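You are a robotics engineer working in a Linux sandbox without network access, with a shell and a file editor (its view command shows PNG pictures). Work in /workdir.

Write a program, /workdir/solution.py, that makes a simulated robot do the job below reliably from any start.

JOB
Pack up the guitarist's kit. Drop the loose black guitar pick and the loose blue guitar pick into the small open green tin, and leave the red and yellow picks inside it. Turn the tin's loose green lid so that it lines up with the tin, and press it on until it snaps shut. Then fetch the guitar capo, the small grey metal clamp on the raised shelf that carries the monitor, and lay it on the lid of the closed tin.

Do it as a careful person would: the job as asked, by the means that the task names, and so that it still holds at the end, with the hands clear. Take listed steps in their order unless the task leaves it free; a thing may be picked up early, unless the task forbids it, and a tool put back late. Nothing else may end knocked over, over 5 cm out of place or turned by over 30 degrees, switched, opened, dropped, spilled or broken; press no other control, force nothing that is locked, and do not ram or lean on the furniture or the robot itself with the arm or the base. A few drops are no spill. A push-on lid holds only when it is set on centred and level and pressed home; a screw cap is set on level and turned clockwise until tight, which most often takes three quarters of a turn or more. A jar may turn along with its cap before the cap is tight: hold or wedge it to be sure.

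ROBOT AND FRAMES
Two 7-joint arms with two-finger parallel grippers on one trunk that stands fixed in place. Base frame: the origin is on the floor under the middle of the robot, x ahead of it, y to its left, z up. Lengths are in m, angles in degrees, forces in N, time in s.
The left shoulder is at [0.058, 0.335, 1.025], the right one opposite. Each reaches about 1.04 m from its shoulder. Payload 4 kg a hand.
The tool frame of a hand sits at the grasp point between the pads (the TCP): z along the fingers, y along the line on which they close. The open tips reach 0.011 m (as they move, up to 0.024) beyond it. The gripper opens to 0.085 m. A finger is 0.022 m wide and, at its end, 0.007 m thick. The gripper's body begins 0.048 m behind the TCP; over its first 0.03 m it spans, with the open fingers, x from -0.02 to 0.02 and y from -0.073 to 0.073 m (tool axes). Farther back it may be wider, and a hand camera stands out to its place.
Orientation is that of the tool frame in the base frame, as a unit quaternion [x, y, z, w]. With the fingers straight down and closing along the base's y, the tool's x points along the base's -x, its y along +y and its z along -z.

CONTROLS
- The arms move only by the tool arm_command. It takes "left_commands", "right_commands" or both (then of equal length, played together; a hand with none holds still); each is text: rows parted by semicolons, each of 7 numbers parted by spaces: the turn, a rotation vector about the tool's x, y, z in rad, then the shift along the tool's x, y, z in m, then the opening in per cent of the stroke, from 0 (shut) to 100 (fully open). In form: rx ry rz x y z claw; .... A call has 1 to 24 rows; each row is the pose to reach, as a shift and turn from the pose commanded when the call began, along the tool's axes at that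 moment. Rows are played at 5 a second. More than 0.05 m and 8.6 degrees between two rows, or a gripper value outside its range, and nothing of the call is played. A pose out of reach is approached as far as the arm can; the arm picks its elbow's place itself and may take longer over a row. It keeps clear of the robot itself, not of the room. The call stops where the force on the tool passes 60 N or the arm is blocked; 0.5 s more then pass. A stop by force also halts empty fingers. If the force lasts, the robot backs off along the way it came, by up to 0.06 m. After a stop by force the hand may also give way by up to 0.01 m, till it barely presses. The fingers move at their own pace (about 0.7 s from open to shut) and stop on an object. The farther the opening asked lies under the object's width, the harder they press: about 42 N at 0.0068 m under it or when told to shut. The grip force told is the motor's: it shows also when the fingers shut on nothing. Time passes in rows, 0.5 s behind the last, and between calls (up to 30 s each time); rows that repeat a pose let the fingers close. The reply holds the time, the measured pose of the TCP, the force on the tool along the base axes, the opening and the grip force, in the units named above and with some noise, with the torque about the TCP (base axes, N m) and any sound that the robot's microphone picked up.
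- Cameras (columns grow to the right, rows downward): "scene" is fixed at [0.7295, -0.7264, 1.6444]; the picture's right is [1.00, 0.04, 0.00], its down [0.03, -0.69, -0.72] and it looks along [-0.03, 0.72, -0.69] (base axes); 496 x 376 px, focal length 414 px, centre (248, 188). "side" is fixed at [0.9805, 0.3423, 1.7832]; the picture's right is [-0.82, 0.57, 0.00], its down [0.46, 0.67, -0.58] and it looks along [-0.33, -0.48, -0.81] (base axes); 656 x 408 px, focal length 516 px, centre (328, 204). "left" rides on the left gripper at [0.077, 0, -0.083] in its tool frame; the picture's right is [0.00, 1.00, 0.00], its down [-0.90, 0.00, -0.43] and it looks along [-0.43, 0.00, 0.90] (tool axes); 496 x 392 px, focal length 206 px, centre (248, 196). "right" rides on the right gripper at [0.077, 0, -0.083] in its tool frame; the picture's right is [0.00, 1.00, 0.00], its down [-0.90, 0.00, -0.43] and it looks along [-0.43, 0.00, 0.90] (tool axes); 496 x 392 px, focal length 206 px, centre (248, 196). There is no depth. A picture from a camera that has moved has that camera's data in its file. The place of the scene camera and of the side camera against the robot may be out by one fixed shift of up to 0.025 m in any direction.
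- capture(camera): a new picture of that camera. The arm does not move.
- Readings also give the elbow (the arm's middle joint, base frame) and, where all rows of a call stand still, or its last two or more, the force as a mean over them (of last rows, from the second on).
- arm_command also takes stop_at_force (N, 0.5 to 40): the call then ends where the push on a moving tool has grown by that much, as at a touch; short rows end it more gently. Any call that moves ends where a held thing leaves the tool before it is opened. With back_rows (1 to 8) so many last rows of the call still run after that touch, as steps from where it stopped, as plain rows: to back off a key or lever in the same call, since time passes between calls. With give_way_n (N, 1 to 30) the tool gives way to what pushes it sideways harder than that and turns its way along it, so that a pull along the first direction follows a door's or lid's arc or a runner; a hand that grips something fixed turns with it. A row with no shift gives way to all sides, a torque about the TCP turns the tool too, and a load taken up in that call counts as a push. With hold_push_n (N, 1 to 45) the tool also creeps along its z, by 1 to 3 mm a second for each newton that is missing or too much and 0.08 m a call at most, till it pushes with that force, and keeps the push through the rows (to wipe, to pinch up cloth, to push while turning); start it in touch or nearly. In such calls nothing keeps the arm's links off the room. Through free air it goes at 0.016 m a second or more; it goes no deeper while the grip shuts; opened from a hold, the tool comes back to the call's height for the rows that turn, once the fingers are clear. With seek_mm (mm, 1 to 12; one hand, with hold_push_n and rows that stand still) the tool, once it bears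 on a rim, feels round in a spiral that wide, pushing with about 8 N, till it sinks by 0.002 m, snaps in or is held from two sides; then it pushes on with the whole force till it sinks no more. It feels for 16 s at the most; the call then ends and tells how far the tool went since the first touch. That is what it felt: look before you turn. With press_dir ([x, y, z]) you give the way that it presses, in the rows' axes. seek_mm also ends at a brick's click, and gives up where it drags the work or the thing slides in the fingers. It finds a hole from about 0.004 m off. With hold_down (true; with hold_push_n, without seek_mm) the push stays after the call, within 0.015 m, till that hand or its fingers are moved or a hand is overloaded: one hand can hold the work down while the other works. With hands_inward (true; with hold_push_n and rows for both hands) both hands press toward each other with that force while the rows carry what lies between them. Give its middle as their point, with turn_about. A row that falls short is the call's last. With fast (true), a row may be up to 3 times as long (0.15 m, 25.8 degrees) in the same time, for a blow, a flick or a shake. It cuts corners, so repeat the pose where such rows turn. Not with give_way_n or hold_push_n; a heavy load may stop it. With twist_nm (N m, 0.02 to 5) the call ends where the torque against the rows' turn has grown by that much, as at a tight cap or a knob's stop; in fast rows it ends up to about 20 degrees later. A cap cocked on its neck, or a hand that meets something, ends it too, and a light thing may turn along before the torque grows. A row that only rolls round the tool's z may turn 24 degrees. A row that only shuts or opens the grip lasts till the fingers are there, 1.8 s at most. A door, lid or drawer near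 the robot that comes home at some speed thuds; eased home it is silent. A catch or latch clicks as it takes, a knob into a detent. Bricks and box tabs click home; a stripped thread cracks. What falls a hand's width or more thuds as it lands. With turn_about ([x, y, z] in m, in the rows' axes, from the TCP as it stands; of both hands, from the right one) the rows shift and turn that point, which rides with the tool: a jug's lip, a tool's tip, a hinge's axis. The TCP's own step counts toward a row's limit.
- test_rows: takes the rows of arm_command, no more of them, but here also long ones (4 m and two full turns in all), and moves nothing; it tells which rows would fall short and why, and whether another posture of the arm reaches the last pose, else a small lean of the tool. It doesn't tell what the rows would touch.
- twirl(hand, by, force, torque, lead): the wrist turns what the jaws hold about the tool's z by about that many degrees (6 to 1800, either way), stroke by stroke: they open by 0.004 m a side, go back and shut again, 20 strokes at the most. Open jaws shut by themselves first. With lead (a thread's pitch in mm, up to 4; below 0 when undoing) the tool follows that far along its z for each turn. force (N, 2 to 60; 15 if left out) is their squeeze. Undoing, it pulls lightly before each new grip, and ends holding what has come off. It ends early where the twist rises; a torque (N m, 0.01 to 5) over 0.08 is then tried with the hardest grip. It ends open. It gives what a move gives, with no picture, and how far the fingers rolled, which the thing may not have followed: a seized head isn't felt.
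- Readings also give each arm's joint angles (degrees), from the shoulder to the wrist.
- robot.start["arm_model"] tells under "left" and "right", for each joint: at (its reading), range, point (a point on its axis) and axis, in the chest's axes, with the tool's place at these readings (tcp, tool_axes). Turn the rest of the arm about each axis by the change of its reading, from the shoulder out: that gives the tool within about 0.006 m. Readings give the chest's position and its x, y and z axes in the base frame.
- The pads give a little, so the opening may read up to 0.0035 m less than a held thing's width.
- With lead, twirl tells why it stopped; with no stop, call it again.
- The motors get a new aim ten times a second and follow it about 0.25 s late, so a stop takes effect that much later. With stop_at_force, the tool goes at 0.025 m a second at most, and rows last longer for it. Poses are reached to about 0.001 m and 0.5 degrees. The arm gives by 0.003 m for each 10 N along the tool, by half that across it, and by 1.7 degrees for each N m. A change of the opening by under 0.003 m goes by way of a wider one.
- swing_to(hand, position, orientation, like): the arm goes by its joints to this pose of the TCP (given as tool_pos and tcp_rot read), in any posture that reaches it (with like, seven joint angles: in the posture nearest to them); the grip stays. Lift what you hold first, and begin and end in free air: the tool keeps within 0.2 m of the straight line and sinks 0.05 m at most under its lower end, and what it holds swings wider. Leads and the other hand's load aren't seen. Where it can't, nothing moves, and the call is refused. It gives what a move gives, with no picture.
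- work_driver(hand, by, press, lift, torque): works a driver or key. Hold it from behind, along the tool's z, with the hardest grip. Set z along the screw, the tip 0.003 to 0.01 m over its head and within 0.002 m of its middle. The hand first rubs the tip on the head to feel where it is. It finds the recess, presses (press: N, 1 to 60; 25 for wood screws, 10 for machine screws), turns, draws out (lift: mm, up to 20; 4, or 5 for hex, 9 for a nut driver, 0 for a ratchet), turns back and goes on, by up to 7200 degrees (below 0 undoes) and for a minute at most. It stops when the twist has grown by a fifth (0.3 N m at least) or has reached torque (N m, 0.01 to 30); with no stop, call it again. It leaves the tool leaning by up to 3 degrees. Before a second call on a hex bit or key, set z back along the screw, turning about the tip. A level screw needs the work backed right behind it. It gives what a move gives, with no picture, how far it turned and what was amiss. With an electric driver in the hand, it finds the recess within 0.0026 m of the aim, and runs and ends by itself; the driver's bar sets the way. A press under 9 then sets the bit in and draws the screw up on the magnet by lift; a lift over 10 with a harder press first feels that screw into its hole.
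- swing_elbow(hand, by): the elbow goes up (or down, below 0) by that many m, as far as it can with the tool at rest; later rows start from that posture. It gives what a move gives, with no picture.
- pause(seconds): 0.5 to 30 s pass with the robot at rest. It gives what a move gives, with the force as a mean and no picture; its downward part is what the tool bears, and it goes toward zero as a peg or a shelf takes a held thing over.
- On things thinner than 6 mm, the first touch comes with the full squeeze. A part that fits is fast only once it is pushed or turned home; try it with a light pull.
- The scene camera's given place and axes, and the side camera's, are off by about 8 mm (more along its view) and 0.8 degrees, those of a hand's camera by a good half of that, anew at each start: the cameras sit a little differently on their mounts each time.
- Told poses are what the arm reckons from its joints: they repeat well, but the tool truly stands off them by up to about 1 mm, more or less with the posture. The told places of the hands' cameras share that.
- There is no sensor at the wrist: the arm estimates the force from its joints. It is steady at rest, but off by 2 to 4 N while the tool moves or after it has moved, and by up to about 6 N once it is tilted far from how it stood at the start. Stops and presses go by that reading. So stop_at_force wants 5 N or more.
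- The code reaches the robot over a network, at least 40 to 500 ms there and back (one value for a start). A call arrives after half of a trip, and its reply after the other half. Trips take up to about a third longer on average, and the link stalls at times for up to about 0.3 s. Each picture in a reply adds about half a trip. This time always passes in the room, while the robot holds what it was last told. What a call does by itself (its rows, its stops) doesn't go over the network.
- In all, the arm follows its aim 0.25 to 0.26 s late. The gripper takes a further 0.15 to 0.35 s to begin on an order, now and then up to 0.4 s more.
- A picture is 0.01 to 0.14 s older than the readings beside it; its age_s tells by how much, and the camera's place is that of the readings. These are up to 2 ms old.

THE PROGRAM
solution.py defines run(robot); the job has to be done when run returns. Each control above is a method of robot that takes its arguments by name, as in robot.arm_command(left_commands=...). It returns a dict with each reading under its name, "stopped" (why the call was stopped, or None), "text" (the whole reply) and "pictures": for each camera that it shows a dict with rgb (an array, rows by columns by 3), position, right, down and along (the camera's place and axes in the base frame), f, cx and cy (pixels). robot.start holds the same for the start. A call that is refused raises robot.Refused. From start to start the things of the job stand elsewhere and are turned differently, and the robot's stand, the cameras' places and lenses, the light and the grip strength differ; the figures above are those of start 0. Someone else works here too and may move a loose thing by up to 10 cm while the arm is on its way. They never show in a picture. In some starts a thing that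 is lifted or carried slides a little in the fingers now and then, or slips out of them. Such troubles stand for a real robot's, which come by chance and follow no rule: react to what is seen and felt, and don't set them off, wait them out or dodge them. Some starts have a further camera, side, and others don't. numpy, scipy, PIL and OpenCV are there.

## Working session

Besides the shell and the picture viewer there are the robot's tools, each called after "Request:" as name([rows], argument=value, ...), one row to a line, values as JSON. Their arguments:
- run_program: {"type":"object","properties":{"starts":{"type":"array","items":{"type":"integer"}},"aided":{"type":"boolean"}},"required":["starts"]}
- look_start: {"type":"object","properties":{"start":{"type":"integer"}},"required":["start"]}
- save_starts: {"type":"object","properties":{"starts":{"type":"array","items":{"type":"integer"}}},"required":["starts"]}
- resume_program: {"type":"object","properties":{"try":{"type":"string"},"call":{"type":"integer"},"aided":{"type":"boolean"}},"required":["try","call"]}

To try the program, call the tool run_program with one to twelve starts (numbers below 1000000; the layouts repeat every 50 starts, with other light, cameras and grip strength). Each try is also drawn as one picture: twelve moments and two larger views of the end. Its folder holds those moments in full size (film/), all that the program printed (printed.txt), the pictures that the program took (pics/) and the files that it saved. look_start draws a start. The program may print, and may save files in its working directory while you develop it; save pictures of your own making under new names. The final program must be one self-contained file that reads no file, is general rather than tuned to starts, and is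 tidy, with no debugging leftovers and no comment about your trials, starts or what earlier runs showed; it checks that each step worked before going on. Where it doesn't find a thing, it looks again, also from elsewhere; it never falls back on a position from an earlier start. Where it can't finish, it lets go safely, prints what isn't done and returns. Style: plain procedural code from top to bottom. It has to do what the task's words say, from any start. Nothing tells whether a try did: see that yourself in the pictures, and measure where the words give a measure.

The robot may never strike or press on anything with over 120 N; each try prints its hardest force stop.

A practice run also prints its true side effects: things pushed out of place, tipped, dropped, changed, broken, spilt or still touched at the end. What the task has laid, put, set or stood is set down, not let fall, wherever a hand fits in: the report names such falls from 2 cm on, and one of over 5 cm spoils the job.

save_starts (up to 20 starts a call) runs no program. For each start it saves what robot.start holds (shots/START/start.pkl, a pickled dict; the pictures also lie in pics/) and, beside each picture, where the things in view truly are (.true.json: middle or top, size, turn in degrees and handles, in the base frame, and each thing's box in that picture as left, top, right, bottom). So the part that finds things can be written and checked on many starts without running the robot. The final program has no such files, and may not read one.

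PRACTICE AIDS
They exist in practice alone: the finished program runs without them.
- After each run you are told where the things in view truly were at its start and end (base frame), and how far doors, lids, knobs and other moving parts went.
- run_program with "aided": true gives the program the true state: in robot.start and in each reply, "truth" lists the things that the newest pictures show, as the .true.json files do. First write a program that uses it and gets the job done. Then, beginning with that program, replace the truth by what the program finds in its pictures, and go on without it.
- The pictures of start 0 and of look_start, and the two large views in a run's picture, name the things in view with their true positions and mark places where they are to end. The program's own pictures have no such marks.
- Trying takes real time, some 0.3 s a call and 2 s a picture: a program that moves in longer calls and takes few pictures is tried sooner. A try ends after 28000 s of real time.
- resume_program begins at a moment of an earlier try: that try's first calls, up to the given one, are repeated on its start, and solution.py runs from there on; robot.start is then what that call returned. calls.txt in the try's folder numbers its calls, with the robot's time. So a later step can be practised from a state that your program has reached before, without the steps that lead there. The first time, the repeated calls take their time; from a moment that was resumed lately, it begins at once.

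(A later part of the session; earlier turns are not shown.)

```bash
cd /workdir && sed -n 1,480p solution.py
```

```text
"""Packs the guitarist's kit: two picks into the tin, the lid pressed on, the capo laid on top."""
import contextlib
import itertools

import cv2
import numpy as np
from scipy.spatial.transform import Rotation

# A thing's place is [x, y, z of its top, heading of its long axis]; metres and degrees.
DESK, SHELF = 0.82, 0.975
TIN = np.array([0.082, 0.062, 0.020])
LID = np.array([0.086, 0.066, 0.008])
BAR = np.array([0.070, 0.015, 0.016])
PICK_HEIGHT, TIN_FLOOR, CLOSED_TOP = 0.0012, DESK + 0.004, DESK + 0.022
CAPO_MIDDLE, CAPO_WIDTH = 0.0195, 0.048
SIZES = {'tin': TIN, 'lid': LID, 'closed tin': np.array([0.086, 0.066, 0.022]),
         'black': (0.024, 0.02), 'blue': (0.024, 0.02)}
KEYS, KEYBOARD_LENGTH = DESK + 0.009, 0.44
# Areas in which things are looked for (ranges of x and y), and the grid on which they are mapped.
WORK_AREA = ((0.502, 0.92), (-0.35, 0.55))
WHOLE_DESK = ((0.502, 0.96), (-0.55, 0.55))
SHELF_AREA = ((0.93, 1.10), (-0.55, 0.05))
CELL = 0.0015
# The desk's wood in white light: greenness and blueness.
WOOD = (-0.146, -0.276)
# Ways to pinch a pick by its rim: turn from its axis, width, middle (toward the tip, to the left).
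PINCHES = ((0, 0.0254, 0, 0), (66.3, 0.021, -0.00615, -0.00115), (-66.3, 0.021, -0.00615, 0.00115))
# Tall furniture round the work area (place, length and width): the rack with the shelf, the drawer unit.
FURNITURE = [(np.array([1.125, 0, SHELF, 0]), (0.40, 2.0)), (np.array([0.975, 0.63, 0.985, 0]), (0.40, 0.50))]
# Poses from which the desk is seen (x, y, heading, lean); the first six cover all of it.
LOOKOUTS = ((0.47, 0.27, 0, 25), (0.58, 0.27, 0, 25), (0.68, 0.25, 0, 30),
            (0.47, -0.03, 0, 25), (0.58, -0.03, 0, 25), (0.68, -0.03, 0, 30),
            (0.50, 0.40, -20, 30), (0.52, 0.12, -30, 20), (0.68, 0.12, -15, 35), (0.52, -0.18, 25, 30),
            (0.70, -0.22, 15, 35), (0.72, -0.34, -10, 35), (0.56, -0.38, 0, 25))
LOOKOUT_HEIGHT = DESK + 0.135
SHELF_LOOKOUTS = ((0.84, -0.30), (0.87, -0.16), (0.88, -0.38))
# How far a tin that is out of reach is pulled nearer for each degree that it is turned.
PULL = 0.0015
# The leans at which an overturned capo is gripped and let go again.
TURNING_OVER = (58, -55)
# How a lid that was let go may rest (height, slopes along and across it): beside the tin, on its rim, or leaning on it.
LID_RESTS = ((0.008, (0, 0)), (0.027, (0, 0)),
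             (0.028, (0.14, 0)), (0.028, (-0.14, 0)), (0.028, (0, 0.16)), (0.028, (0, -0.16)),
             (0.021, (0.26, 0)), (0.021, (-0.26, 0)), (0.021, (0, 0.33)), (0.021, (0, -0.33)))
# The way of the lid's low corner from the tin's: mm along both walls, mm up, and how far the lid is tipped.
HOOKING = ((-5, 10, 0), (-5, 7, 0.5), (-5, 4, 1), (-5, 0, 1), (-5, -5, 1), (-5, -5, 1),
           (-2, -5, 1), (1, -5, 1), (3.5, -5, 1),
           (3.7, -5, 0.8), (3.9, -5, 0.6), (4.1, -4.8, 0.4), (4.3, -4.5, 0.2), (4.5, -4.2, 0), (4.5, -4.2, 0))

SHOULDER = {'left': np.array([0.058, 0.335, 1.025]), 'right': np.array([0.058, -0.335, 1.025])}
WRIST_REACH = 0.712
# Joint angles of an arm with its elbow up and nothing twisted.
EASY_POSTURE = [0, 5, 0, 100, 0, 68, 0]
FULL_GAP = 0.085
UP = np.array([0.0, 0.0, 1.0])

state = {}


# ---------------------------------------------------------------- geometry

def unit(az):
    return np.array([np.cos(np.radians(az)), np.sin(np.radians(az)), 0.0])


def wrap(angle, period=360):
    return (angle + period / 2) % period - period / 2


def apart(a, b):
    return np.hypot(a[0] - b[0], a[1] - b[1])


def at_height(place, z):
    return np.array([place[0], place[1], z])


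def heading_to(start, end):
    return np.degrees(np.arctan2(end[1] - start[1], end[0] - start[0]))


def bearing(hand, pos):
    return heading_to(SHOULDER[hand], pos)


def frame(az, lean, roll=0):
    """Tool axes with the fingers leaning toward heading az and the camera on top; roll lifts the left jaw."""
    lean, roll = np.radians([lean, roll])
    y = unit(az - 90) * np.cos(roll) - UP * np.sin(roll)
    z = unit(az) * np.sin(lean) + np.cross(unit(az), y) * np.cos(lean)
    return np.column_stack([np.cross(y, z), y, z])


def tip_length(gap):
    """How far the fingertips stand out beyond the TCP; they move on an arc."""
    return np.sqrt(0.0572 ** 2 - (gap / 2 - 0.005) ** 2) - 0.0329


def toe(az, lean, gap):
    """From the TCP to the middle between the two lowest corners of the fingertips."""
    return frame(az, lean) @ [-0.011, 0, tip_length(gap)]


def reachable(hand, pos, az, lean, roll=0):
    wrist = pos - 0.31 * frame(az, lean, roll)[:, 2]
    return np.linalg.norm(wrist - SHOULDER[hand]) < WRIST_REACH and abs(wrap(az - bearing(hand, pos))) < 140


def hand_points(gap):
    """Points on the outside of fingers, gripper, camera and wrist, in the tool frame."""
    points = []
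    for back, outs, half in ((0, (0, 0.008), 0.011), (0.008, (0, 0.008), 0.011), (0.017, (0, 0.015), 0.0135),
                             (0.028, (0, 0.018), 0.0135), (0.039, (0, 0.014, 0.028), 0.02),
                             (0.052, (0, 0.016, 0.033), 0.02)):
        points += [(x, side * (gap / 2 + out), tip_length(gap) - back)
                   for x in (-half, 0, half) for out in outs for side in (-1, 1)]
    points += [(x, y, -0.05) for x in (-0.02, 0.02) for y in np.linspace(-0.07, 0.07, 7)]
    points += [(x, y, z) for x, z in ((0.096, -0.072), (0.108, -0.095)) for y in (-0.022, 0.022)]
    points += [(0.08, y, z) for y in (-0.045, 0.045) for z in (-0.14, -0.18)]
    points += [0.047 * unit(a) + z * UP for a in range(0, 360, 45) for z in (-0.09, -0.14, -0.19, -0.24)]
    return np.array(points)


def clearance(pos, az, lean, gap, boxes):
    """Least distance between the hand and upright boxes; negative inside one."""
    points = pos + hand_points(gap) @ frame(az, lean).T
    least = 1.0
    for place, size in boxes:
        rel = points - place[:3]
        out = np.column_stack([abs(rel @ unit(place[3])) - size[0] / 2,
                               abs(rel @ unit(place[3] + 90)) - size[1] / 2, rel[:, 2]])
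        least = min(least, (np.linalg.norm(np.maximum(out, 0), axis=1) + np.minimum(out.max(axis=1), 0)).min())
    return least


def crowding(pos, az, lean, gap, but):
    """Cost of coming near the furniture or any known thing except the one named."""
    things = [(place, SIZES[name]) for name, place in state['places'].items() if name != but] + state['keyboard']
    return (max(0, 0.004 - clearance(pos, az, lean, gap, things)) * 1000
            + max(0, 0.015 - clearance(pos, az, lean, gap, FURNITURE)) * 200)


def outside(points, place, size):
    """How far points (x, y) lie outside a thing's footprint; negative inside."""
    rel = np.asarray(points)[..., :2] - place[:2]
    return np.maximum(abs(rel @ unit(place[3])[:2]) - size[0] / 2, abs(rel @ unit(place[3] + 90)[:2]) - size[1] / 2)


def level_axes(heading):
    return np.array([unit(heading)[:2], unit(heading + 90)[:2]])


def rim(place, size):
    """Points (x, y) round a box's footprint."""
    return place[:2] + rectangle(size)[:, 0] @ level_axes(place[3])


def overlap(place, size, other, other_size):
    """How far one thing's outline reaches into another's footprint; negative if they are apart."""
    return -outside(rim(place, size), other, other_size).min()


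def on_tin(lid):
    """Whether a lid at this place must lie or lean on the tin."""
    tin = state['places'].get('tin')
    return tin is not None and (overlap(lid, LID, tin, TIN) > 0.005 or apart(lid, tin) < 0.03)


def desk_grid(z):
    return [np.array([x, y, z]) for x in np.arange(0.54, 0.85, 0.03) for y in np.arange(-0.32, 0.42, 0.03)]


def on_keys(point, margin):
    return any(outside(point, *box) < margin for box in state['keyboard'])


def free_desk(point):
    """Whether a thing let go over this point would lie on the desk, beside the keyboard."""
    return point[0] > WORK_AREA[0][0] + 0.015 and not on_keys(point, 0.03)


def facing(place, az):
    """The direction of a thing's long axis that is nearest to az."""
    return az + wrap(place[3] - az, 180)


def around(place, reach):
    return (place[0] - reach, place[0] + reach), (place[1] - reach, place[1] + reach)


# ---------------------------------------------------------------- arms

def read(hand, what):
    return np.array(state['reply'][f'{hand}_{what}'])


def tcp(hand):
    return read(hand, 'tool_pos') - state[hand]['too_high'] * UP


def tool_pose(hand):
    return tcp(hand), Rotation.from_quat(read(hand, 'tcp_rot')).as_matrix()


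def adopt(hand, pos, axes):
    """Takes this as the pose that the hand was last told."""
    az = np.degrees(np.arctan2(axes[0, 1], -axes[1, 1]))
    lean, roll = np.degrees(np.arcsin([axes[:, 2] @ unit(az), -axes[2, 1]]))
    state[hand].update(pos=pos, axes=axes, lean=lean, roll=roll, az=bearing(hand, pos) + wrap(az - bearing(hand, pos)))


def play(hand, poses, **options):
    """Leads a hand through poses (position, axes); tells whether it got to the last one."""
    arm = state[hand]
    for first in range(0, len(poses), 24):
        part = poses[first:first + 24]
        rows = [[*Rotation.from_matrix(arm['axes'].T @ axes).as_rotvec(), *(arm['axes'].T @ (pos - arm['pos'])),
                 min(100, arm['gap'] / 0.000851)] for pos, axes in part]
        text = ';'.join(' '.join(f'{value:.5f}' for value in row) for row in rows)
        state['reply'] = state['robot'].arm_command(**{f'{hand}_commands': text}, **options)
        state['snapped'] |= 'snap' in state['reply']['text']
        pos, axes = tool_pose(hand)
        astray = np.linalg.norm(pos - part[-1][0]) > 0.012 or np.linalg.norm(axes - part[-1][1]) > 0.1
        if state['reply']['stopped'] or astray or 'hold_push_n' in options:
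            adopt(hand, pos, axes)
            return False
        adopt(hand, *part[-1])
    return True


def move(hand, pos=None, az=None, lean=None, gap=None, roll=0, step=0.04, hold=0, **options):
    """Goes straight to a pose, of which what is None stays; tells whether it got there."""
    arm = state[hand]
    start = np.array([*arm['pos'], arm['az'], arm['lean'], arm['roll']])
    goal = np.array([*(arm['pos'] if pos is None else pos), arm['az'] if az is None else az,
                     arm['lean'] if lean is None else lean, roll])
    goal[3] = bearing(hand, goal) + wrap(goal[3] - bearing(hand, goal))
    arm['gap'] = arm['gap'] if gap is None else gap
    change = goal - start
    count = int(np.ceil(max(0.5, np.linalg.norm(change[:3]) / step, np.linalg.norm(change[3:]) / 7.5)))
    way = [start + change * min(1, (i + 1) / count) for i in range(count + hold)]
    return play(hand, [(pose[:3], frame(*pose[3:])) for pose in way], **options)


def aim(hand, pos):
    """The pose to command so that the hand, with its present offset, ends over pos."""
    return pos + at_height(state[hand]['pos'] - tcp(hand), 0)


def rise(hand, by, **options):
    return move(hand, state[hand]['pos'] + by * UP, **options)


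def lift_clear(hand, z):
    """Raises an empty hand to at least this height."""
    for _ in range(2):
        if state[hand]['pos'][2] < z - 0.002:
            move(hand, at_height(state[hand]['pos'], z))


def feel_down(hand, pos, **options):
    """Sinks slowly toward pos until it touches; returns how far above pos it ended."""
    move(hand, pos, step=0.003, stop_at_force=5, **options)
    return tcp(hand)[2] - pos[2]


def touch_desk(hand, pos):
    """Feels for the desk, due at pos, and corrects the height that the arm reckons; tells whether the way was free."""
    arm = state[hand]
    error = feel_down(hand, pos - 0.009 * UP) - 0.009
    if abs(arm['too_high'] + error) > 0.0055:
        return error < 0
    arm.update(too_high=arm['too_high'] + error, pos=arm['pos'] - error * UP)
    return True


def twist(hand):
    """How far the joints that turn the arm about itself have wound up; the last one may go farther."""
    return (abs(read(hand, 'joint angles')[::2]) - [0, 0, 0, 55]).max()


def unwind(hand):
    """Swings the arm into an easy posture with the hand staying where it is."""
    arm = state[hand]
    position = arm['pos'] + arm['too_high'] * UP
    with contextlib.suppress(state['robot'].Refused):
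        state['reply'] = state['robot'].swing_to(hand=hand, position=position.tolist(), like=EASY_POSTURE,
                                                 orientation=Rotation.from_matrix(arm['axes']).as_quat().tolist())
        if state['reply']['stopped']:
            adopt(hand, *tool_pose(hand))


def park(hand):
    if not state[hand]['parked']:
        lift_clear(hand, DESK + 0.08)
        move(hand, [0.40, 0.46 if hand == 'left' else -0.46, 1.10], 0, 15)
        state[hand]['parked'] = True
        if twist(hand) > 50:
            unwind(hand)


def travel(hand, pos, az, lean, gap):
    """Brings an empty hand to a pose over the desk, with the other arm out of the way; anew if the arm winds up."""
    park('right' if hand == 'left' else 'left')
    arm = state[hand]
    for again in (False, True):
        if again:
            park(hand)
        arm['parked'] = False
        if apart(arm['pos'], pos) > 0.03 or abs(wrap(arm['az'] - az)) > 25:
            lift_clear(hand, DESK + 0.07)
            if pos[2] < DESK + 0.07:
                move(hand, at_height(pos, DESK + 0.07), az, lean, gap)
        move(hand, pos, az, lean, gap, hold=1)
        if twist(hand) < 95:
            break


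def carry(hand, pos, az, lean, holds, step=0.025):
    """Moves a held thing to a pose, going on after a stop while it is still held; tells whether it got there."""
    for _ in range(4):
        if move(hand, pos, az, lean, step=step, hold=1) or not holds(hand):
            return holds(hand)
    return False


def carry_over_desk(hand, pos, az, lean, holds, avoid):
    """Carries a thing at a level, by a way round the things to avoid where the straight one crosses them."""
    arm = state[hand]
    start, options = arm['pos'], []
    for via in [(start + pos) / 2] + desk_grid(pos[2]):
        way = np.concatenate([np.linspace(start, via, 20), np.linspace(via, pos, 20)])
        lengths = np.linalg.norm(np.diff(way, axis=0), axis=1)
        over = sum(lengths[outside(way[1:], place, size) < 0.025].sum() for place, size in avoid)
        share = lengths[:19].sum() / max(lengths.sum(), 0.001)
        turn = wrap(arm['az'] - bearing(hand, start)) * (1 - share) + wrap(az - bearing(hand, pos)) * share
        pose = via, bearing(hand, via) + turn, arm['lean'] + share * (lean - arm['lean'])
        if not options or reachable(hand, *pose):
            options.append((lengths.sum() + 8 * over + 0.02 * bool(options), pose))
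    detour = min(options, key=lambda option: option[0])
    return (detour is options[0] or carry(hand, *detour[1], holds)) and carry(hand, pos, az, lean, holds)


def stand_off(hand, pos, az, lean, distance):
    """A pose short of this one and facing it, from which the place is seen past a thing held well over the desk."""
    options = []
    for aside in range(-120, 121, 15):
        spot, heading = pos - distance * unit(az + aside), az + 0.4 * aside
        cost = (abs(aside) / 100 + 3 * apart(spot, state[hand]['pos'])
                + 40 * max(0, 0.55 - spot[0]) + 3 * on_keys(spot, 0.03))
        options.append((cost + 5 * (not reachable(hand, spot, heading, lean)), spot, heading))
    return min(options, key=lambda option: option[0])[1:]

# ---------------------------------------------------------------- pictures

def make_view(picture, tool, gap):
    """A picture as brightness, greenness and blueness, with its camera in the frame of the tool."""
    red, green, blue = np.log(picture['rgb'].astype(np.float32) + 8).transpose(2, 0, 1)
    axes = np.column_stack([picture['right'], picture['down'], picture['along']])
    return {'image': np.dstack([(red + green + blue) / 3, green - red, blue - green]), 'hidden': 0, 'smooth': {},
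            'f': picture['f'], 'centre': np.array([picture['cx'], picture['cy']]) - 0.5, 'tool': tool, 'gap': gap,
            'eye': tool[1].T @ (np.array(picture['position']) - tool[0]), 'axes': tool[1].T @ axes}


def project(view, points):
    """Pixels of points given in the tool frame."""
    rel = (points - view['eye']) @ view['axes']
    return view['centre'] + view['f'] * rel[..., :2] / np.maximum(rel[..., 2:], 0.001)


def to_pixels(view, points, places):
    """Pixels of a thing's points (along it, to its left and maybe up) for each of several places."""
    x, y, z, heading = (column.reshape(-1, *[1] * (points.ndim - 1)) for column in np.transpose(places))
    cos, sin = np.cos(np.radians(heading)), np.sin(np.radians(heading))
    along, left, up = points[..., 0], points[..., 1], points[..., 2:].sum(axis=-1)
    world = np.stack([x + cos * along - sin * left, y + sin * along + cos * left, z + up], axis=-1)
    return project(view, (world - view['tool'][0]) @ view['tool'][1])


def sample(view, pixels, blur):
    """The smoothed picture at these pixels; NaN where it shows nothing."""
    if blur not in view['smooth']:
        view['smooth'][blur] = cv2.GaussianBlur(view['image'], (0, 0), blur) + view['hidden']
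    flat = np.clip(pixels, -9, 9999).reshape(len(pixels), -1, 2).astype(np.float32)
    values = cv2.remap(view['smooth'][blur], flat, None, cv2.INTER_LINEAR, borderValue=(np.nan,) * 3)
    return values.reshape(*pixels.shape[:-1], 3)


def hide(view, pixels):
    """Leaves the area spanned by these pixels out of a view."""
    hull = cv2.convexHull(np.round(pixels).astype(np.int32).reshape(-1, 2))
    covered = cv2.dilate(cv2.fillConvexPoly(np.zeros(view['image'].shape[:2], np.uint8), hull, 1), np.ones((5, 5)))
    view.update(hidden=view['hidden'] + np.where(covered, np.nan, 0).astype(np.float32)[..., None], smooth={})


def hide_gripper(view):
    tip, half = tip_length(view['gap']), view['gap'] / 2
    pad = [(x, half + out, tip - back) for x in (-0.011, 0.011)
           for out, back in ((0, 0), (0.008, 0), (0.015, 0.009), (0, 0.038), (0.02, 0.038))]
    links = [(x, y, z) for x in (-0.014, 0.02)
             for y, z in ((half + 0.002, tip - 0.036), (half + 0.031, tip - 0.038), (0.074, -0.07), (0.005, -0.09))]
    body = [(x, y, z) for x, z in ((0.02, -0.055), (0.04, -0.08)) for y in (0, 0.04)]
    for part in (pad, links, body):
        for side in (-1, 1):
            hide(view, project(view, np.array(part) * [1, side, 1]))


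def pieces(corners, length):
    """Cuts the line through these corners into pieces of about this length."""
    cuts = [np.linspace(a, b, 1 + max(1, round(np.linalg.norm(b - a) / length))) for a, b in zip(corners, corners[1:])]
    return np.concatenate([np.stack([cut[:-1], cut[1:]], axis=1) for cut in cuts])


def edge_steps(view, ends, blur):
    """Colour on the left minus colour on the right of line pieces, given by their ends in pixels."""
    along = ends[..., 1:, :] - ends[..., :1, :]
    left = along[..., ::-1] * [1, -1] / (np.linalg.norm(along, axis=-1, keepdims=True) + 1e-9) * max(1, blur)
    line = ends[..., :1, :] + along * np.linspace(0.1, 0.9, 5)[:, None]
    return (sample(view, line + left, blur) - sample(view, line - left, blur)).mean(axis=-2)


def any_contrast(steps):
    return np.linalg.norm(steps * [10, 20, 10], axis=-1)


def green_contrast(steps):
    return np.maximum(steps[..., 1], 0) * 30


def box_contrast(steps):
    """Mostly green against the ground; where the metal mirrors the desk, any edge has to do."""
    return green_contrast(steps) + any_contrast(steps) / 3


def edge_score(strengths):
    return np.nan_to_num(np.log1p(strengths ** 2), nan=0.7).mean(axis=-1)


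def best_fit(score, middle, spans, steps):
    """The numbers that score best: a grid on the blurred picture, then ever finer ones on the sharp picture."""
    steps = np.array(steps, float)
    counts = np.round(np.array(spans) / steps)
    for blur in (1.6, 0.8, 0.8, 0.8, 0.8, 0.8):
        lines = [mid + step * np.arange(-count, count + 1) for mid, step, count in zip(middle, steps, counts)]
        grid = np.stack(np.meshgrid(*lines), axis=-1).reshape(-1, len(lines))
        scores = np.concatenate([score(grid[first:first + 2000], blur) for first in range(0, len(grid), 2000)])
        middle, steps, counts = grid[scores.argmax()], steps * 0.5, np.minimum(counts, 2)
    return middle


def pad_edges(gap):
    """The visible edges of the finger pads, in the tool frame."""
    edges = (((10.4, 7, 0.8), (10.4, 1.5, 0.8), 3), ((8, 0, 0.8), (-8, 0, 0.8), 8), ((-10.4, 0, 4), (-10.4, 0, 34), 8),
             ((10.4, 7.7, 3), (10.4, 7.7, 34), 11), ((10.4, 2.2, 3), (10.4, 2.2, 34), 11))
    millimetres = np.concatenate([pieces(np.array([a, b]), length) for a, b, length in edges])
    one = millimetres * [0.001, 0.001, -0.001] + [0, gap / 2, tip_length(gap)]
    return np.concatenate([one, one * [1, -1, 1]])


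def fit_mount(views):
    """Shift and roll of a hand's camera on its mount, from where the finger pads appear."""
    def score(mounts, blur):
        total = 0
        for view in views:
            pixels = project(view, pad_edges(view['gap']) - mounts[:, None, None, :3]) - view['centre']
            pixels += np.radians(mounts[:, 3, None, None, None]) * pixels[..., ::-1] * [1, -1]
            total += edge_score(np.linalg.norm(8 * edge_steps(view, view['centre'] + pixels, blur), axis=-1))
        return total
    rough = best_fit(score, np.zeros(4), (0.016, 0.016, 0.018, 0), (0.0012, 0.0012, 0.002, 1))
    return best_fit(score, rough, (0.002, 0.002, 0.003, 1.6), (0.001, 0.001, 0.0015, 0.8))


def fit_cast(views):
    """The colour cast of a hand's camera, from the wood of the desk."""
    colours = np.concatenate([from_above(view, DESK, ((0.52, 0.9), (-0.05, 0.32)))[1] for view in views])
    return np.float32([0, *(np.nanmedian(colours[..., 1:], axis=(0, 1)) - WOOD)])


def corrected(view, mount, cast):
    """The view as a camera without these faults would give it, with the gripper left out."""
```

```bash
cd /workdir && sed -n 480,930p solution.py
```

```text
    """The view as a camera without these faults would give it, with the gripper left out."""
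    turn = Rotation.from_rotvec([0, 0, np.radians(mount[3])]).as_matrix()
    view = dict(view, eye=view['eye'] + mount[:3], axes=view['axes'] @ turn, image=view['image'] - cast)
    hide_gripper(view)
    return view


# ---------------------------------------------------------------- finding things

def rectangle(size):
    return pieces(np.array([(1, 1), (-1, 1), (-1, -1), (1, -1), (1, 1)]) * size[:2] / 2, 0.008)


def pick_outline():
    arcs = (((0.0096, 0), 0.0031, (-66, 0, 66)),
            ((-0.0088, 0.0072), 0.0039, (66, 123, 180)),
            ((-0.0088, -0.0072), 0.0039, (180, 237, 294)))
    corners = [middle + 1.06 * radius * unit(angle)[:2] for middle, radius, angles in arcs for angle in angles]
    return pieces(np.array(corners + corners[:1]), 0.006)


def capo_outline(upright):
    """Edges of the capo's bar, frame and blocks. Overturned, it shows its whole frame and lies aslant on a block."""
    lines = [([(-7, 33), (-7, -31), (-3, -35.5), (3, -35.5), (7, -31), (7, 33), (5, 35.5), (-5, 35.5), (-7, 33)],
              0 if upright else -16)]
    if upright:
        lines += [([(9, -36.5), (22, -36.5), (31, -32), (36, -23)], -6), ([(12, -28), (24, -27)], -6),
                  ([(37, 28), (41, 0)], -6), ([(27, 28), (31, 0)], -6),
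                  ([(25, 29), (39, 29), (39, 44), (25, 44), (25, 29)], 2),
                  ([(20, -18), (36, -18), (36, -2), (20, -2), (20, -18)], 7)]
    else:
        lines += [([(9, -36.5), (22, -36.5), (31, -32), (36, -23), (41, 0), (36, 28)], -8),
                  ([(12, -28), (22, -28), (27, -22), (31, 0), (27, 28)], -8), ([(23, 29), (23, 44), (35, 44)], -8)]
    edges = np.concatenate([pieces(np.array([(*corner, up) for corner in corners]) / 1000, 0.012)
                            for corners, up in lines])
    if not upright:
        aslant = Rotation.from_euler('y', 21, degrees=True).as_matrix()
        edges = (edges + [0, 0, BAR[2]]) * [1, -1, -1] @ aslant + 0.003 * UP
    return edges - [CAPO_MIDDLE, 0, 0]


def silhouette(view, outline, height, places):
    """An upright thing's outline in pixels: its top edge, or its foot where a wall shows."""
    top, foot = to_pixels(view, outline, places), to_pixels(view, outline, places - np.array([0, 0, height, 0]))
    along, down = top[..., 1, :] - top[..., 0, :], foot[..., 0, :] - top[..., 0, :]
    return np.where((along[..., 0] * down[..., 1] > along[..., 1] * down[..., 0])[..., None, None], foot, top)


def fit_outline(view, outline, height, contrast, guess, spans, steps):
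    """The place near the guess where the outline lies best on edges, and the colour steps along it."""
    def steps_at(places, blur):
        return edge_steps(view, silhouette(view, outline, height, places), blur)
    place = best_fit(lambda places, blur: edge_score(contrast(steps_at(places, blur))), guess, spans, steps)
    return place, steps_at(place[None], 1.6)[0]


def from_above(view, z, area):
    """The view on a level plane: grid points (x, y) over the area and their colours."""
    points = np.stack(np.meshgrid(np.arange(*area[0], CELL), np.arange(*area[1], CELL), indexing='ij'), axis=-1)
    return points, sample(view, to_pixels(view, points, [[0, 0, z, 0]])[0], 0.8)


def blurred(values, reach):
    """Local mean of a map over what is known of it."""
    weight = cv2.GaussianBlur(np.isfinite(values).astype(np.float32), (0, 0), reach / CELL)
    return cv2.GaussianBlur(np.nan_to_num(values).astype(np.float32), (0, 0), reach / CELL) / np.maximum(weight, 0.2)


def peaks(points, strength, least, spacing, count):
    """What a grid holds at the highest local maxima of a map."""
    strength = np.nan_to_num(strength).astype(np.float32)
    top = (strength >= cv2.dilate(strength, np.ones((round(2 * spacing / CELL) + 1,) * 2))) & (strength > least)
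    return points[top][np.argsort(-strength[top])[:count]]


def colours_at(view, points, place):
    """The colours of those points of a thing that can be seen."""
    colours = sample(view, to_pixels(view, points, place[None]), 0.8).reshape(-1, 3)
    return colours[np.isfinite(colours[:, 0])]


def sharp_edges(view, outline, place):
    return any_contrast(edge_steps(view, to_pixels(view, outline, place[None]), 0.8))[0]


def find_picks(view, z, area, least):
    """The black and blue picks that a view shows at this height, as (quality, name, place)."""
    outline, found = pick_outline(), []
    points, colours = from_above(view, z, area)
    spots = (blurred(colours, 0.003) - blurred(colours, 0.011)) * np.isfinite(colours)
    dark, bluish = -spots[..., 0], spots[..., 1] + spots[..., 2]
    for seed in [seed for cue in (dark, bluish) for seed in peaks(points, cue, 0.08, 0.009, 40)]:
        place, steps = fit_outline(view, outline, 0, any_contrast, [*seed, z, 0],
                                   (0.006, 0.006, 0, 60), (0.002, 0.002, 1, 12))
        if np.mean(any_contrast(steps) > 0.7) < 0.7:
            continue
        # The outline nearly repeats every third of a turn about its centroid.
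        thirds = [place + [*(0.0026 * (unit(place[3] + turn) - unit(place[3]))), turn] for turn in (0, 120, -120)]
        fits = [fit_outline(view, outline, 0, any_contrast, guess, (0.002, 0.002, 0, 8), (0.001, 0.001, 1, 4))
                for guess in thirds]
        place, steps = max(fits, key=lambda fit: edge_score(sharp_edges(view, outline, fit[0])))
        inner, outer = (colours_at(view, np.multiply.outer(scales, outline), place)
                        for scales in ((0.2, 0.45, 0.7), (1.5, 1.7)))
        if np.isnan(steps).mean() > 0.15 or min(len(inner), len(outer)) < 10 or not area[0][0] < place[0] < area[0][1]:
            continue
        colour, ground = np.median(inner, axis=0), np.median(outer, axis=0)
        unevenness = np.percentile(any_contrast(inner - colour), 80) + np.median(any_contrast(outer - ground))
        quality = np.nanpercentile(any_contrast(steps), 15) / (unevenness + 0.3)
        if colour[1] > 0.15 or (colour[0] > ground[0] and colour[2] > 0):
            found.append((quality, 'blue', place))
        elif colour[1] > -0.35 and colour[2] > -0.55 and colour[0] < ground[0] + 0.1:
            found.append((quality, 'black', place))
    return [pick for pick in found if pick[0] > least]


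def fit_box(view, name, guess, spans, steps, least_seen, slope=(0, 0)):
    """The green box near a guess, as a list of one (quality, name, place) or of none."""
    outline = rectangle(SIZES[name])
    outline = np.dstack([outline, outline @ slope])
    place, steps = fit_outline(view, outline, SIZES[name][2], box_contrast, guess, spans, steps)
    seen = np.isfinite(steps[:, 1]).mean()
    good, green = (box_contrast(steps) > 1.3).mean(), (green_contrast(steps) > 1.3).mean()
    return [(good, name, place)] if seen > least_seen and good > 0.84 * seen and green > 0.55 * seen else []


def plausible(boxes, vivid_points):
    """Those boxes that stand clear of keys and furniture, and show the red or yellow pick only if they are the tin."""
    return [(quality, name, place) for quality, name, place in boxes
            if all(outside(place, *thing) > 0.02 for thing in FURNITURE + state['keyboard'])
            and (name == 'tin') == (outside(vivid_points, place, TIN) < (-0.006 if name == 'tin' else -0.018)).any()]


def find_boxes(view):
    """The open tin, told by its red and yellow picks, and the lid or the closed tin."""
    points, colours = from_above(view, DESK + 0.012, np.add(WORK_AREA, (-0.06, 0.02)))
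    shown = np.isfinite(colours[..., 1])
    if shown.mean() < 0.01:
        return []
    vivid = shown & (blurred(np.maximum(-colours[..., 1], -colours[..., 2]), 0.003) > 0.55)
    green = shown & (blurred(colours[..., 1], 0.002) > np.percentile(colours[shown, 1], 35) + 0.13)
    seeds = list(peaks(points, blurred(green | vivid, 0.018), 0.45, 0.03, 6))
    may_lean = state['cover'] == 'lid' and state['lid_handled']
    if may_lean and 'tin' in state['places']:
        off_tin = outside(points, state['places']['tin'], TIN) > 0.004
        beside = peaks(points, blurred(green & off_tin, 0.018), 0.45, 0.03, 6)
        seeds += [seed for seed in beside if all(apart(seed, other) > 0.01 for other in seeds)]
    found = []
    for seed in seeds:
        name = 'tin' if vivid[np.linalg.norm(points - seed, axis=-1) < 0.038].any() else state['cover']
        box = fit_box(view, name, [*seed, DESK + SIZES[name][2], 0], (0.024, 0.024, 0, 90), (0.003, 0.003, 1, 5), 0.65)
        box = plausible(box, points[vivid])
        if may_lean and (not box or name == 'lid' and on_tin(box[0][2])):
            box = [fit for z, slope in LID_RESTS
                   for fit in fit_box(view, 'lid', [*seed, DESK + z, 0],
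                                      (0.032, 0.032, 0, 90), (0.004, 0.004, 1, 6), 0.65, slope)]
            box = plausible(box, points[vivid])
            box = [fit for fit in box if (fit[2][2] > DESK + 0.01) == on_tin(fit[2])] or box
        found += box
    return found


def key_patches(view):
    """The points (x, y) of each large bluish and busy patch on the desk."""
    points, colours = from_above(view, KEYS, WORK_AREA)
    busy = blurred(abs(colours[..., 0] - blurred(colours[..., 0], 0.004)), 0.008) > 0.13
    keys = busy & (blurred(colours[..., 2], 0.004) > -0.05) & (blurred(colours[..., 1], 0.004) < 0.04)
    count, labels = cv2.connectedComponents(cv2.morphologyEx(keys.astype(np.uint8), cv2.MORPH_OPEN, np.ones((21, 21))))
    patches = [points[labels == label] for label in range(1, count)]
    return [patch for patch in patches if len(patch) * CELL ** 2 > 0.006]


def find_keyboard(views):
    """The keyboard, of which the left end shows, as a list of one (place, size) or of none."""
    patches = [patch for view in views for patch in key_patches(view)]
    if not patches:
        return []
    patch = max(patches, key=len)
    (near, _), (far, left) = patch.min(axis=0), patch.max(axis=0)
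    return [(np.array([(near + far) / 2, left - KEYBOARD_LENGTH / 2, KEYS, 0]), (far - near, KEYBOARD_LENGTH))]


def outline_guesses(view, outline, plain, z, area):
    """Places where an outline lies on edges and the plain points lie on none, out of a whole area and all headings."""
    points, colours = from_above(view, z, area)
    slope_x, slope_y = np.gradient(cv2.GaussianBlur(colours, (0, 0), 0.7), axis=(0, 1))
    edges = [np.log1p(np.minimum(any_contrast(2 * (slope_y * x - slope_x * y)), 3) ** 2)
             for x, y, _ in map(unit, range(0, 180, 10))]
    edges = [np.pad(cv2.GaussianBlur(np.nan_to_num(edge, nan=0.7).astype(np.float32), (0, 0), 0.8), 45)
             for edge in edges]
    rows, columns = points.shape[:2]
    totals = np.zeros((72, rows, columns), np.float32)
    for turn, total in enumerate(totals):
        axes = level_axes(5 * turn)
        terms = [((a + b) / 2, np.degrees(np.arctan2(*(b - a)[::-1])), 1) for a, b in outline[..., :2] @ axes]
        for point, direction, weight in terms + [(point, 5 * turn, -1) for point in plain @ axes]:
            row, column = np.round(point / CELL).astype(int) + 45
            total += weight * edges[round(direction / 10) % 18][row:row + rows, column:column + columns]
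    places = np.dstack([points, np.full((rows, columns), z), 5 * totals.argmax(axis=0)])
    return peaks(places, totals.max(axis=0), 0.85 * len(outline), 0.008, 16)


def find_capo(view, z, area, least=1.52):
    """The capo with its bar's top at this height. Its heading is from bar to frame; a fifth number is 1 if upright."""
    bar = np.array([(across - CAPO_MIDDLE, along)
                    for across in (-0.003, 0, 0.003) for along in np.linspace(-0.028, 0.028, 29)])
    dim, found = np.median(view['image'][..., 0]) - 0.6, []
    for upright in (True,) if z > SHELF else (True, False):
        outline = capo_outline(upright)
        lever = np.linspace((0.0165, 0, -0.006), (0.0125, 0.028, -0.006), 15) * (1 if upright else [1, -1, -1.2])
        for guess in outline_guesses(view, outline, bar[29:58:2], z, area):
            place, _ = fit_outline(view, outline, 0, any_contrast, guess, (0.004, 0.004, 0, 4), (0.002, 0.002, 1, 2))
            colours, on_lever = colours_at(view, bar, place), colours_at(view, lever, place)
            if len(colours) < 40 or len(on_lever) < 4:
                continue
            grey = np.median(colours, axis=0)
            smooth = (np.percentile(abs(np.diff(colours[:, 0])), 80) < 0.2
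                      and abs(np.diff(on_lever[:, 0])).mean() < 0.123)
            just_keys = on_keys(place, 0.01) and (grey[0] < dim or np.median(on_lever[:, 2]) > 0.15)
            quality = edge_score(np.minimum(sharp_edges(view, outline, place), 3))
            if quality > least and smooth and -0.2 < grey[1] < 0.01 and grey[2] > -0.3 and not just_keys:
                found.append((quality + 0.1 * upright, 'capo', np.append(place, upright)))
    return found


def best(found, name):
    """The place of the surest sighting of a thing, or None."""
    sightings = [sighting for sighting in found if sighting[1] == name]
    return max(sightings, key=lambda sighting: sighting[0])[2] if sightings else None

# ---------------------------------------------------------------- looking

def snapshot(hand):
    reply = state['robot'].capture(camera=hand)
    picture = reply['pictures'][hand]
    picture['position'] = picture['position'] - state[hand]['too_high'] * UP
    return make_view(picture, tool_pose(hand), float(read(hand, 'finger_gap')))


def look(hand):
    return corrected(snapshot(hand), state[hand]['mount'], state[hand]['cast'])


def possible(name, place):
    """Whether a thing can lie here: a loose pick on the bare desk, the lid on the tin only after it was handled."""
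    if name in state['loose']:
        in_tin = 'tin' in state['places'] and outside(place, state['places']['tin'], TIN) < 0
        return not (in_tin or on_keys(place, 0))
    return name != 'lid' or state['lid_handled'] or not on_tin(place)


def note(views):
    """Records where these views show the boxes and the loose picks; returns the names seen."""
    found = []
    for view in views:
        sightings = find_boxes(view)
        if state['loose']:
            sightings += find_picks(view, DESK + PICK_HEIGHT, WORK_AREA, 0.7)
        found += [(min(quality, 1.5) - apart(place, view['tool'][0]), name, place)
                  for quality, name, place in sightings]
    seen = {}
    for name in ('tin', state['cover'], *state['loose']):
        place = best([sighting for sighting in found if possible(*sighting[1:])], name)
        if place is not None:
            seen[name] = state['places'][name] = place
    return list(seen)


def survey():
    """Looks over the desk with both hands, which also shows how each camera sits on its hand and how it tints."""
    views = []
    for hand in SHOULDER:
        own = []
        for x, y, az, lean in LOOKOUTS[:6]:
            if hand_for(y) == hand:
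                travel(hand, np.array([x, y, LOOKOUT_HEIGHT]), az, lean, FULL_GAP)
                own.append(snapshot(hand))
        mount = fit_mount(own)
        cast = fit_cast([corrected(view, mount, 0) for view in own])
        state[hand].update(mount=mount, cast=cast)
        views += [corrected(view, mount, cast) for view in own]
    state['keyboard'] = find_keyboard(views)
    note(views)


def hand_for(y):
    return 'left' if y > 0.1 else 'right'


def lookouts(near):
    """Views of the desk from one lookout after another, the nearest first."""
    for x, y, az, lean in sorted(LOOKOUTS, key=lambda spot: apart((spot[0] + 0.1, spot[1]), near)):
        travel(hand_for(y), np.array([x, y, LOOKOUT_HEIGHT]), az, lean, FULL_GAP)
        yield look(hand_for(y))


def search(name):
    """Looks for a thing that isn't where it was thought to be; tells whether it was found."""
    near = state['places'].pop(name, (0.7, 0.1))
    return any(name in note([view]) for view in lookouts(near))


def known(name):
    return name in state['places'] or search(name)


def moved(place, before, period):
    return (apart(place, before) > 0.008 or abs(place[2] - before[2]) > 0.01
            or abs(wrap(place[3] - before[3], period)) > 10)


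def refit(view, name):
    """Measures a thing anew at its known place, even if dim or half hidden; tells whether it is there."""
    known_place = state['places'][name]
    if name in state['loose']:
        found = find_picks(view, known_place[2], around(known_place, 0.03), 0.3)
        found = [pick for pick in found if pick[1] == name and not moved(pick[2], known_place, 360)]
    else:
        found = fit_box(view, name, known_place, (0.01, 0.01, 0, 6), (0.002, 0.002, 1, 2), 0.35)
    state['places'].update({name: place for _, _, place in found})
    return bool(found)


# ---------------------------------------------------------------- picks

def pinch_pose(pick, way, flip, lean):
    """TCP and heading that put the fingertips' low corners on the desk at both ends of a pinch."""
    turn, width, forward, left = PINCHES[way]
    az = pick[3] + turn + flip
    middle = pick[:3] + forward * unit(pick[3]) + left * unit(pick[3] + 90) - PICK_HEIGHT * UP
    return middle - PICK_HEIGHT / np.tan(np.radians(2 * lean)) * unit(az) - toe(az, lean, width + 0.007), az


def plan_pinch(name, misses):
    """The hand, way, side and lean that reach the pick with most room; ways that missed cost more."""
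    pick = state['places'][name]
    options = []
    for hand in SHOULDER:
        for way in range(len(PINCHES)):
            for flip in (-90, 90):
                for lean in (17, 23, 29, 35, 42, 49):
                    pos, az = pinch_pose(pick, way, flip, lean)
                    if reachable(hand, pos + 0.03 * UP, az, lean):
                        cost = (crowding(pos, az, lean, PINCHES[way][1] + 0.007, name) + 1.4 * (way > 0) + lean / 60
                                + abs(wrap(az - bearing(hand, pos))) / 120 + 0.2 * state[hand]['parked']
                                + 0.25 * misses.count((hand, way, flip)))
                        options.append((cost, hand, way, flip, lean))
    return min(options)[1:] if options else None


def holds_pick(hand):
    return read(hand, 'finger_force') > 0.45


def topple(hand, pos):
    """Lays a pick flat that may have landed on its edge, where it hardly shows from above."""
    move(hand, pos + 0.012 * UP, gap=0.036, stop_at_force=8)
    for gap in (0.012, 0.036):
        move(hand, gap=gap, hold=2)


def pinch(name, plan, misses):
    """One go at lifting a pick by its rim; tells whether the hand holds it."""
    hand, way, flip, lean = plan
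    expected, width = state['places'][name], PINCHES[way][1]
    pos, az = pinch_pose(expected, way, flip, lean)
    travel(hand, pos + 0.03 * UP, az, lean, 0.05)
    view = look(hand)
    if name not in note([view]) and not refit(view, name):
        if misses:
            topple(hand, pos)
        misses.append((hand, way, flip))
        search(name)
        return False
    if moved(state['places'][name], expected, 360):
        return False
    pos, az = pinch_pose(state['places'][name], way, flip, lean)
    # After misses the aim varies, in case the camera is off.
    pos = aim(hand, pos) + (0, 0, -0.001, 0.001, -0.002)[len(misses) % 5] * unit(az)
    move(hand, pos + 0.015 * UP, az, gap=width + 0.007, stop_at_force=8)
    if touch_desk(hand, pos):
        # A light squeeze holds the thin rim; a hard one rides over it.
        rise(hand, -0.0015, gap=width - (0.0015, 0.0019, 0.0012)[len(misses) % 3], hold=2)
        rise(hand, 0.01, step=0.004)
        if holds_pick(hand):
            return True
    misses.append((hand, way, flip))
    move(hand, gap=width + 0.007, hold=1)
    return False


def over_tin(hand, z):
    """A pose with the fingertips over the middle of the tin, as near to the present lean as reach allows."""
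    tin = state['places']['tin']
    az = bearing(hand, tin)
    for lean in np.arange(state[hand]['lean'], 62, 3):
        pos = at_height(tin, z) - toe(az, lean, 0.024)
        if reachable(hand, pos + 0.02 * UP, az, lean):
            break
    return pos, az, lean


def bring_to_tin(hand):
    """Carries the held pick low to the tin and down into it; tells whether it got there."""
    rise(hand, 0.022, step=0.01)
    for _ in range(4):
        expected = state['places']['tin']
        avoid = state['keyboard'] + [(place, LID) for name, place in state['places'].items() if name == 'lid']
        if not carry_over_desk(hand, *over_tin(hand, DESK + 0.032), holds_pick, avoid):
            break
        view = look(hand)
        if 'tin' not in note([view]) and not refit(view, 'tin'):
            arm = state[hand]
            carry(hand, *stand_off(hand, arm['pos'], arm['az'], arm['lean'], 0.07), None, holds_pick)
            if 'tin' not in note([look(hand)]):
                del state['places']['tin']
                break
        elif apart(state['places']['tin'], expected) < 0.012:
            pos, az, lean = over_tin(hand, TIN_FLOOR + 0.007)
            above = at_height(pos, state[hand]['pos'][2])
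            return carry(hand, above, az, lean, holds_pick) and feel_down(hand, pos) < 0.008
    set_aside(hand, holds_pick)
    return False


def seen_in_tin(view, name):
    found = find_picks(view, TIN_FLOOR + 0.003, around(state['places']['tin'], 0.045), 0.38)
    return any(colour == name and outside(place, state['places']['tin'], TIN) < -0.01 for _, colour, place in found)


def stow_pick(name):
    """Puts one loose pick into the tin; tells whether it is in there."""
    misses, let_go_inside = [], False
    for _ in range(30):
        if not (known('tin') and known(name)):
            return let_go_inside
        plan = plan_pinch(name, misses)
        if plan is None:
            return False
        hand = plan[0]
        if not pinch(name, plan, misses):
            continue
        let_go_inside = bring_to_tin(hand)
        move(hand, gap=state[hand]['gap'] + 0.008, hold=2)
        lift_clear(hand, DESK + 0.075)
        move(hand, gap=0.07, hold=1)
        for view in itertools.chain([look(hand)], lookouts(tcp(hand))):
            on_desk = name in note([view])
            if (let_go_inside or not on_desk) and 'tin' in state['places'] and seen_in_tin(view, name):
                return True
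            if on_desk:
                break
```

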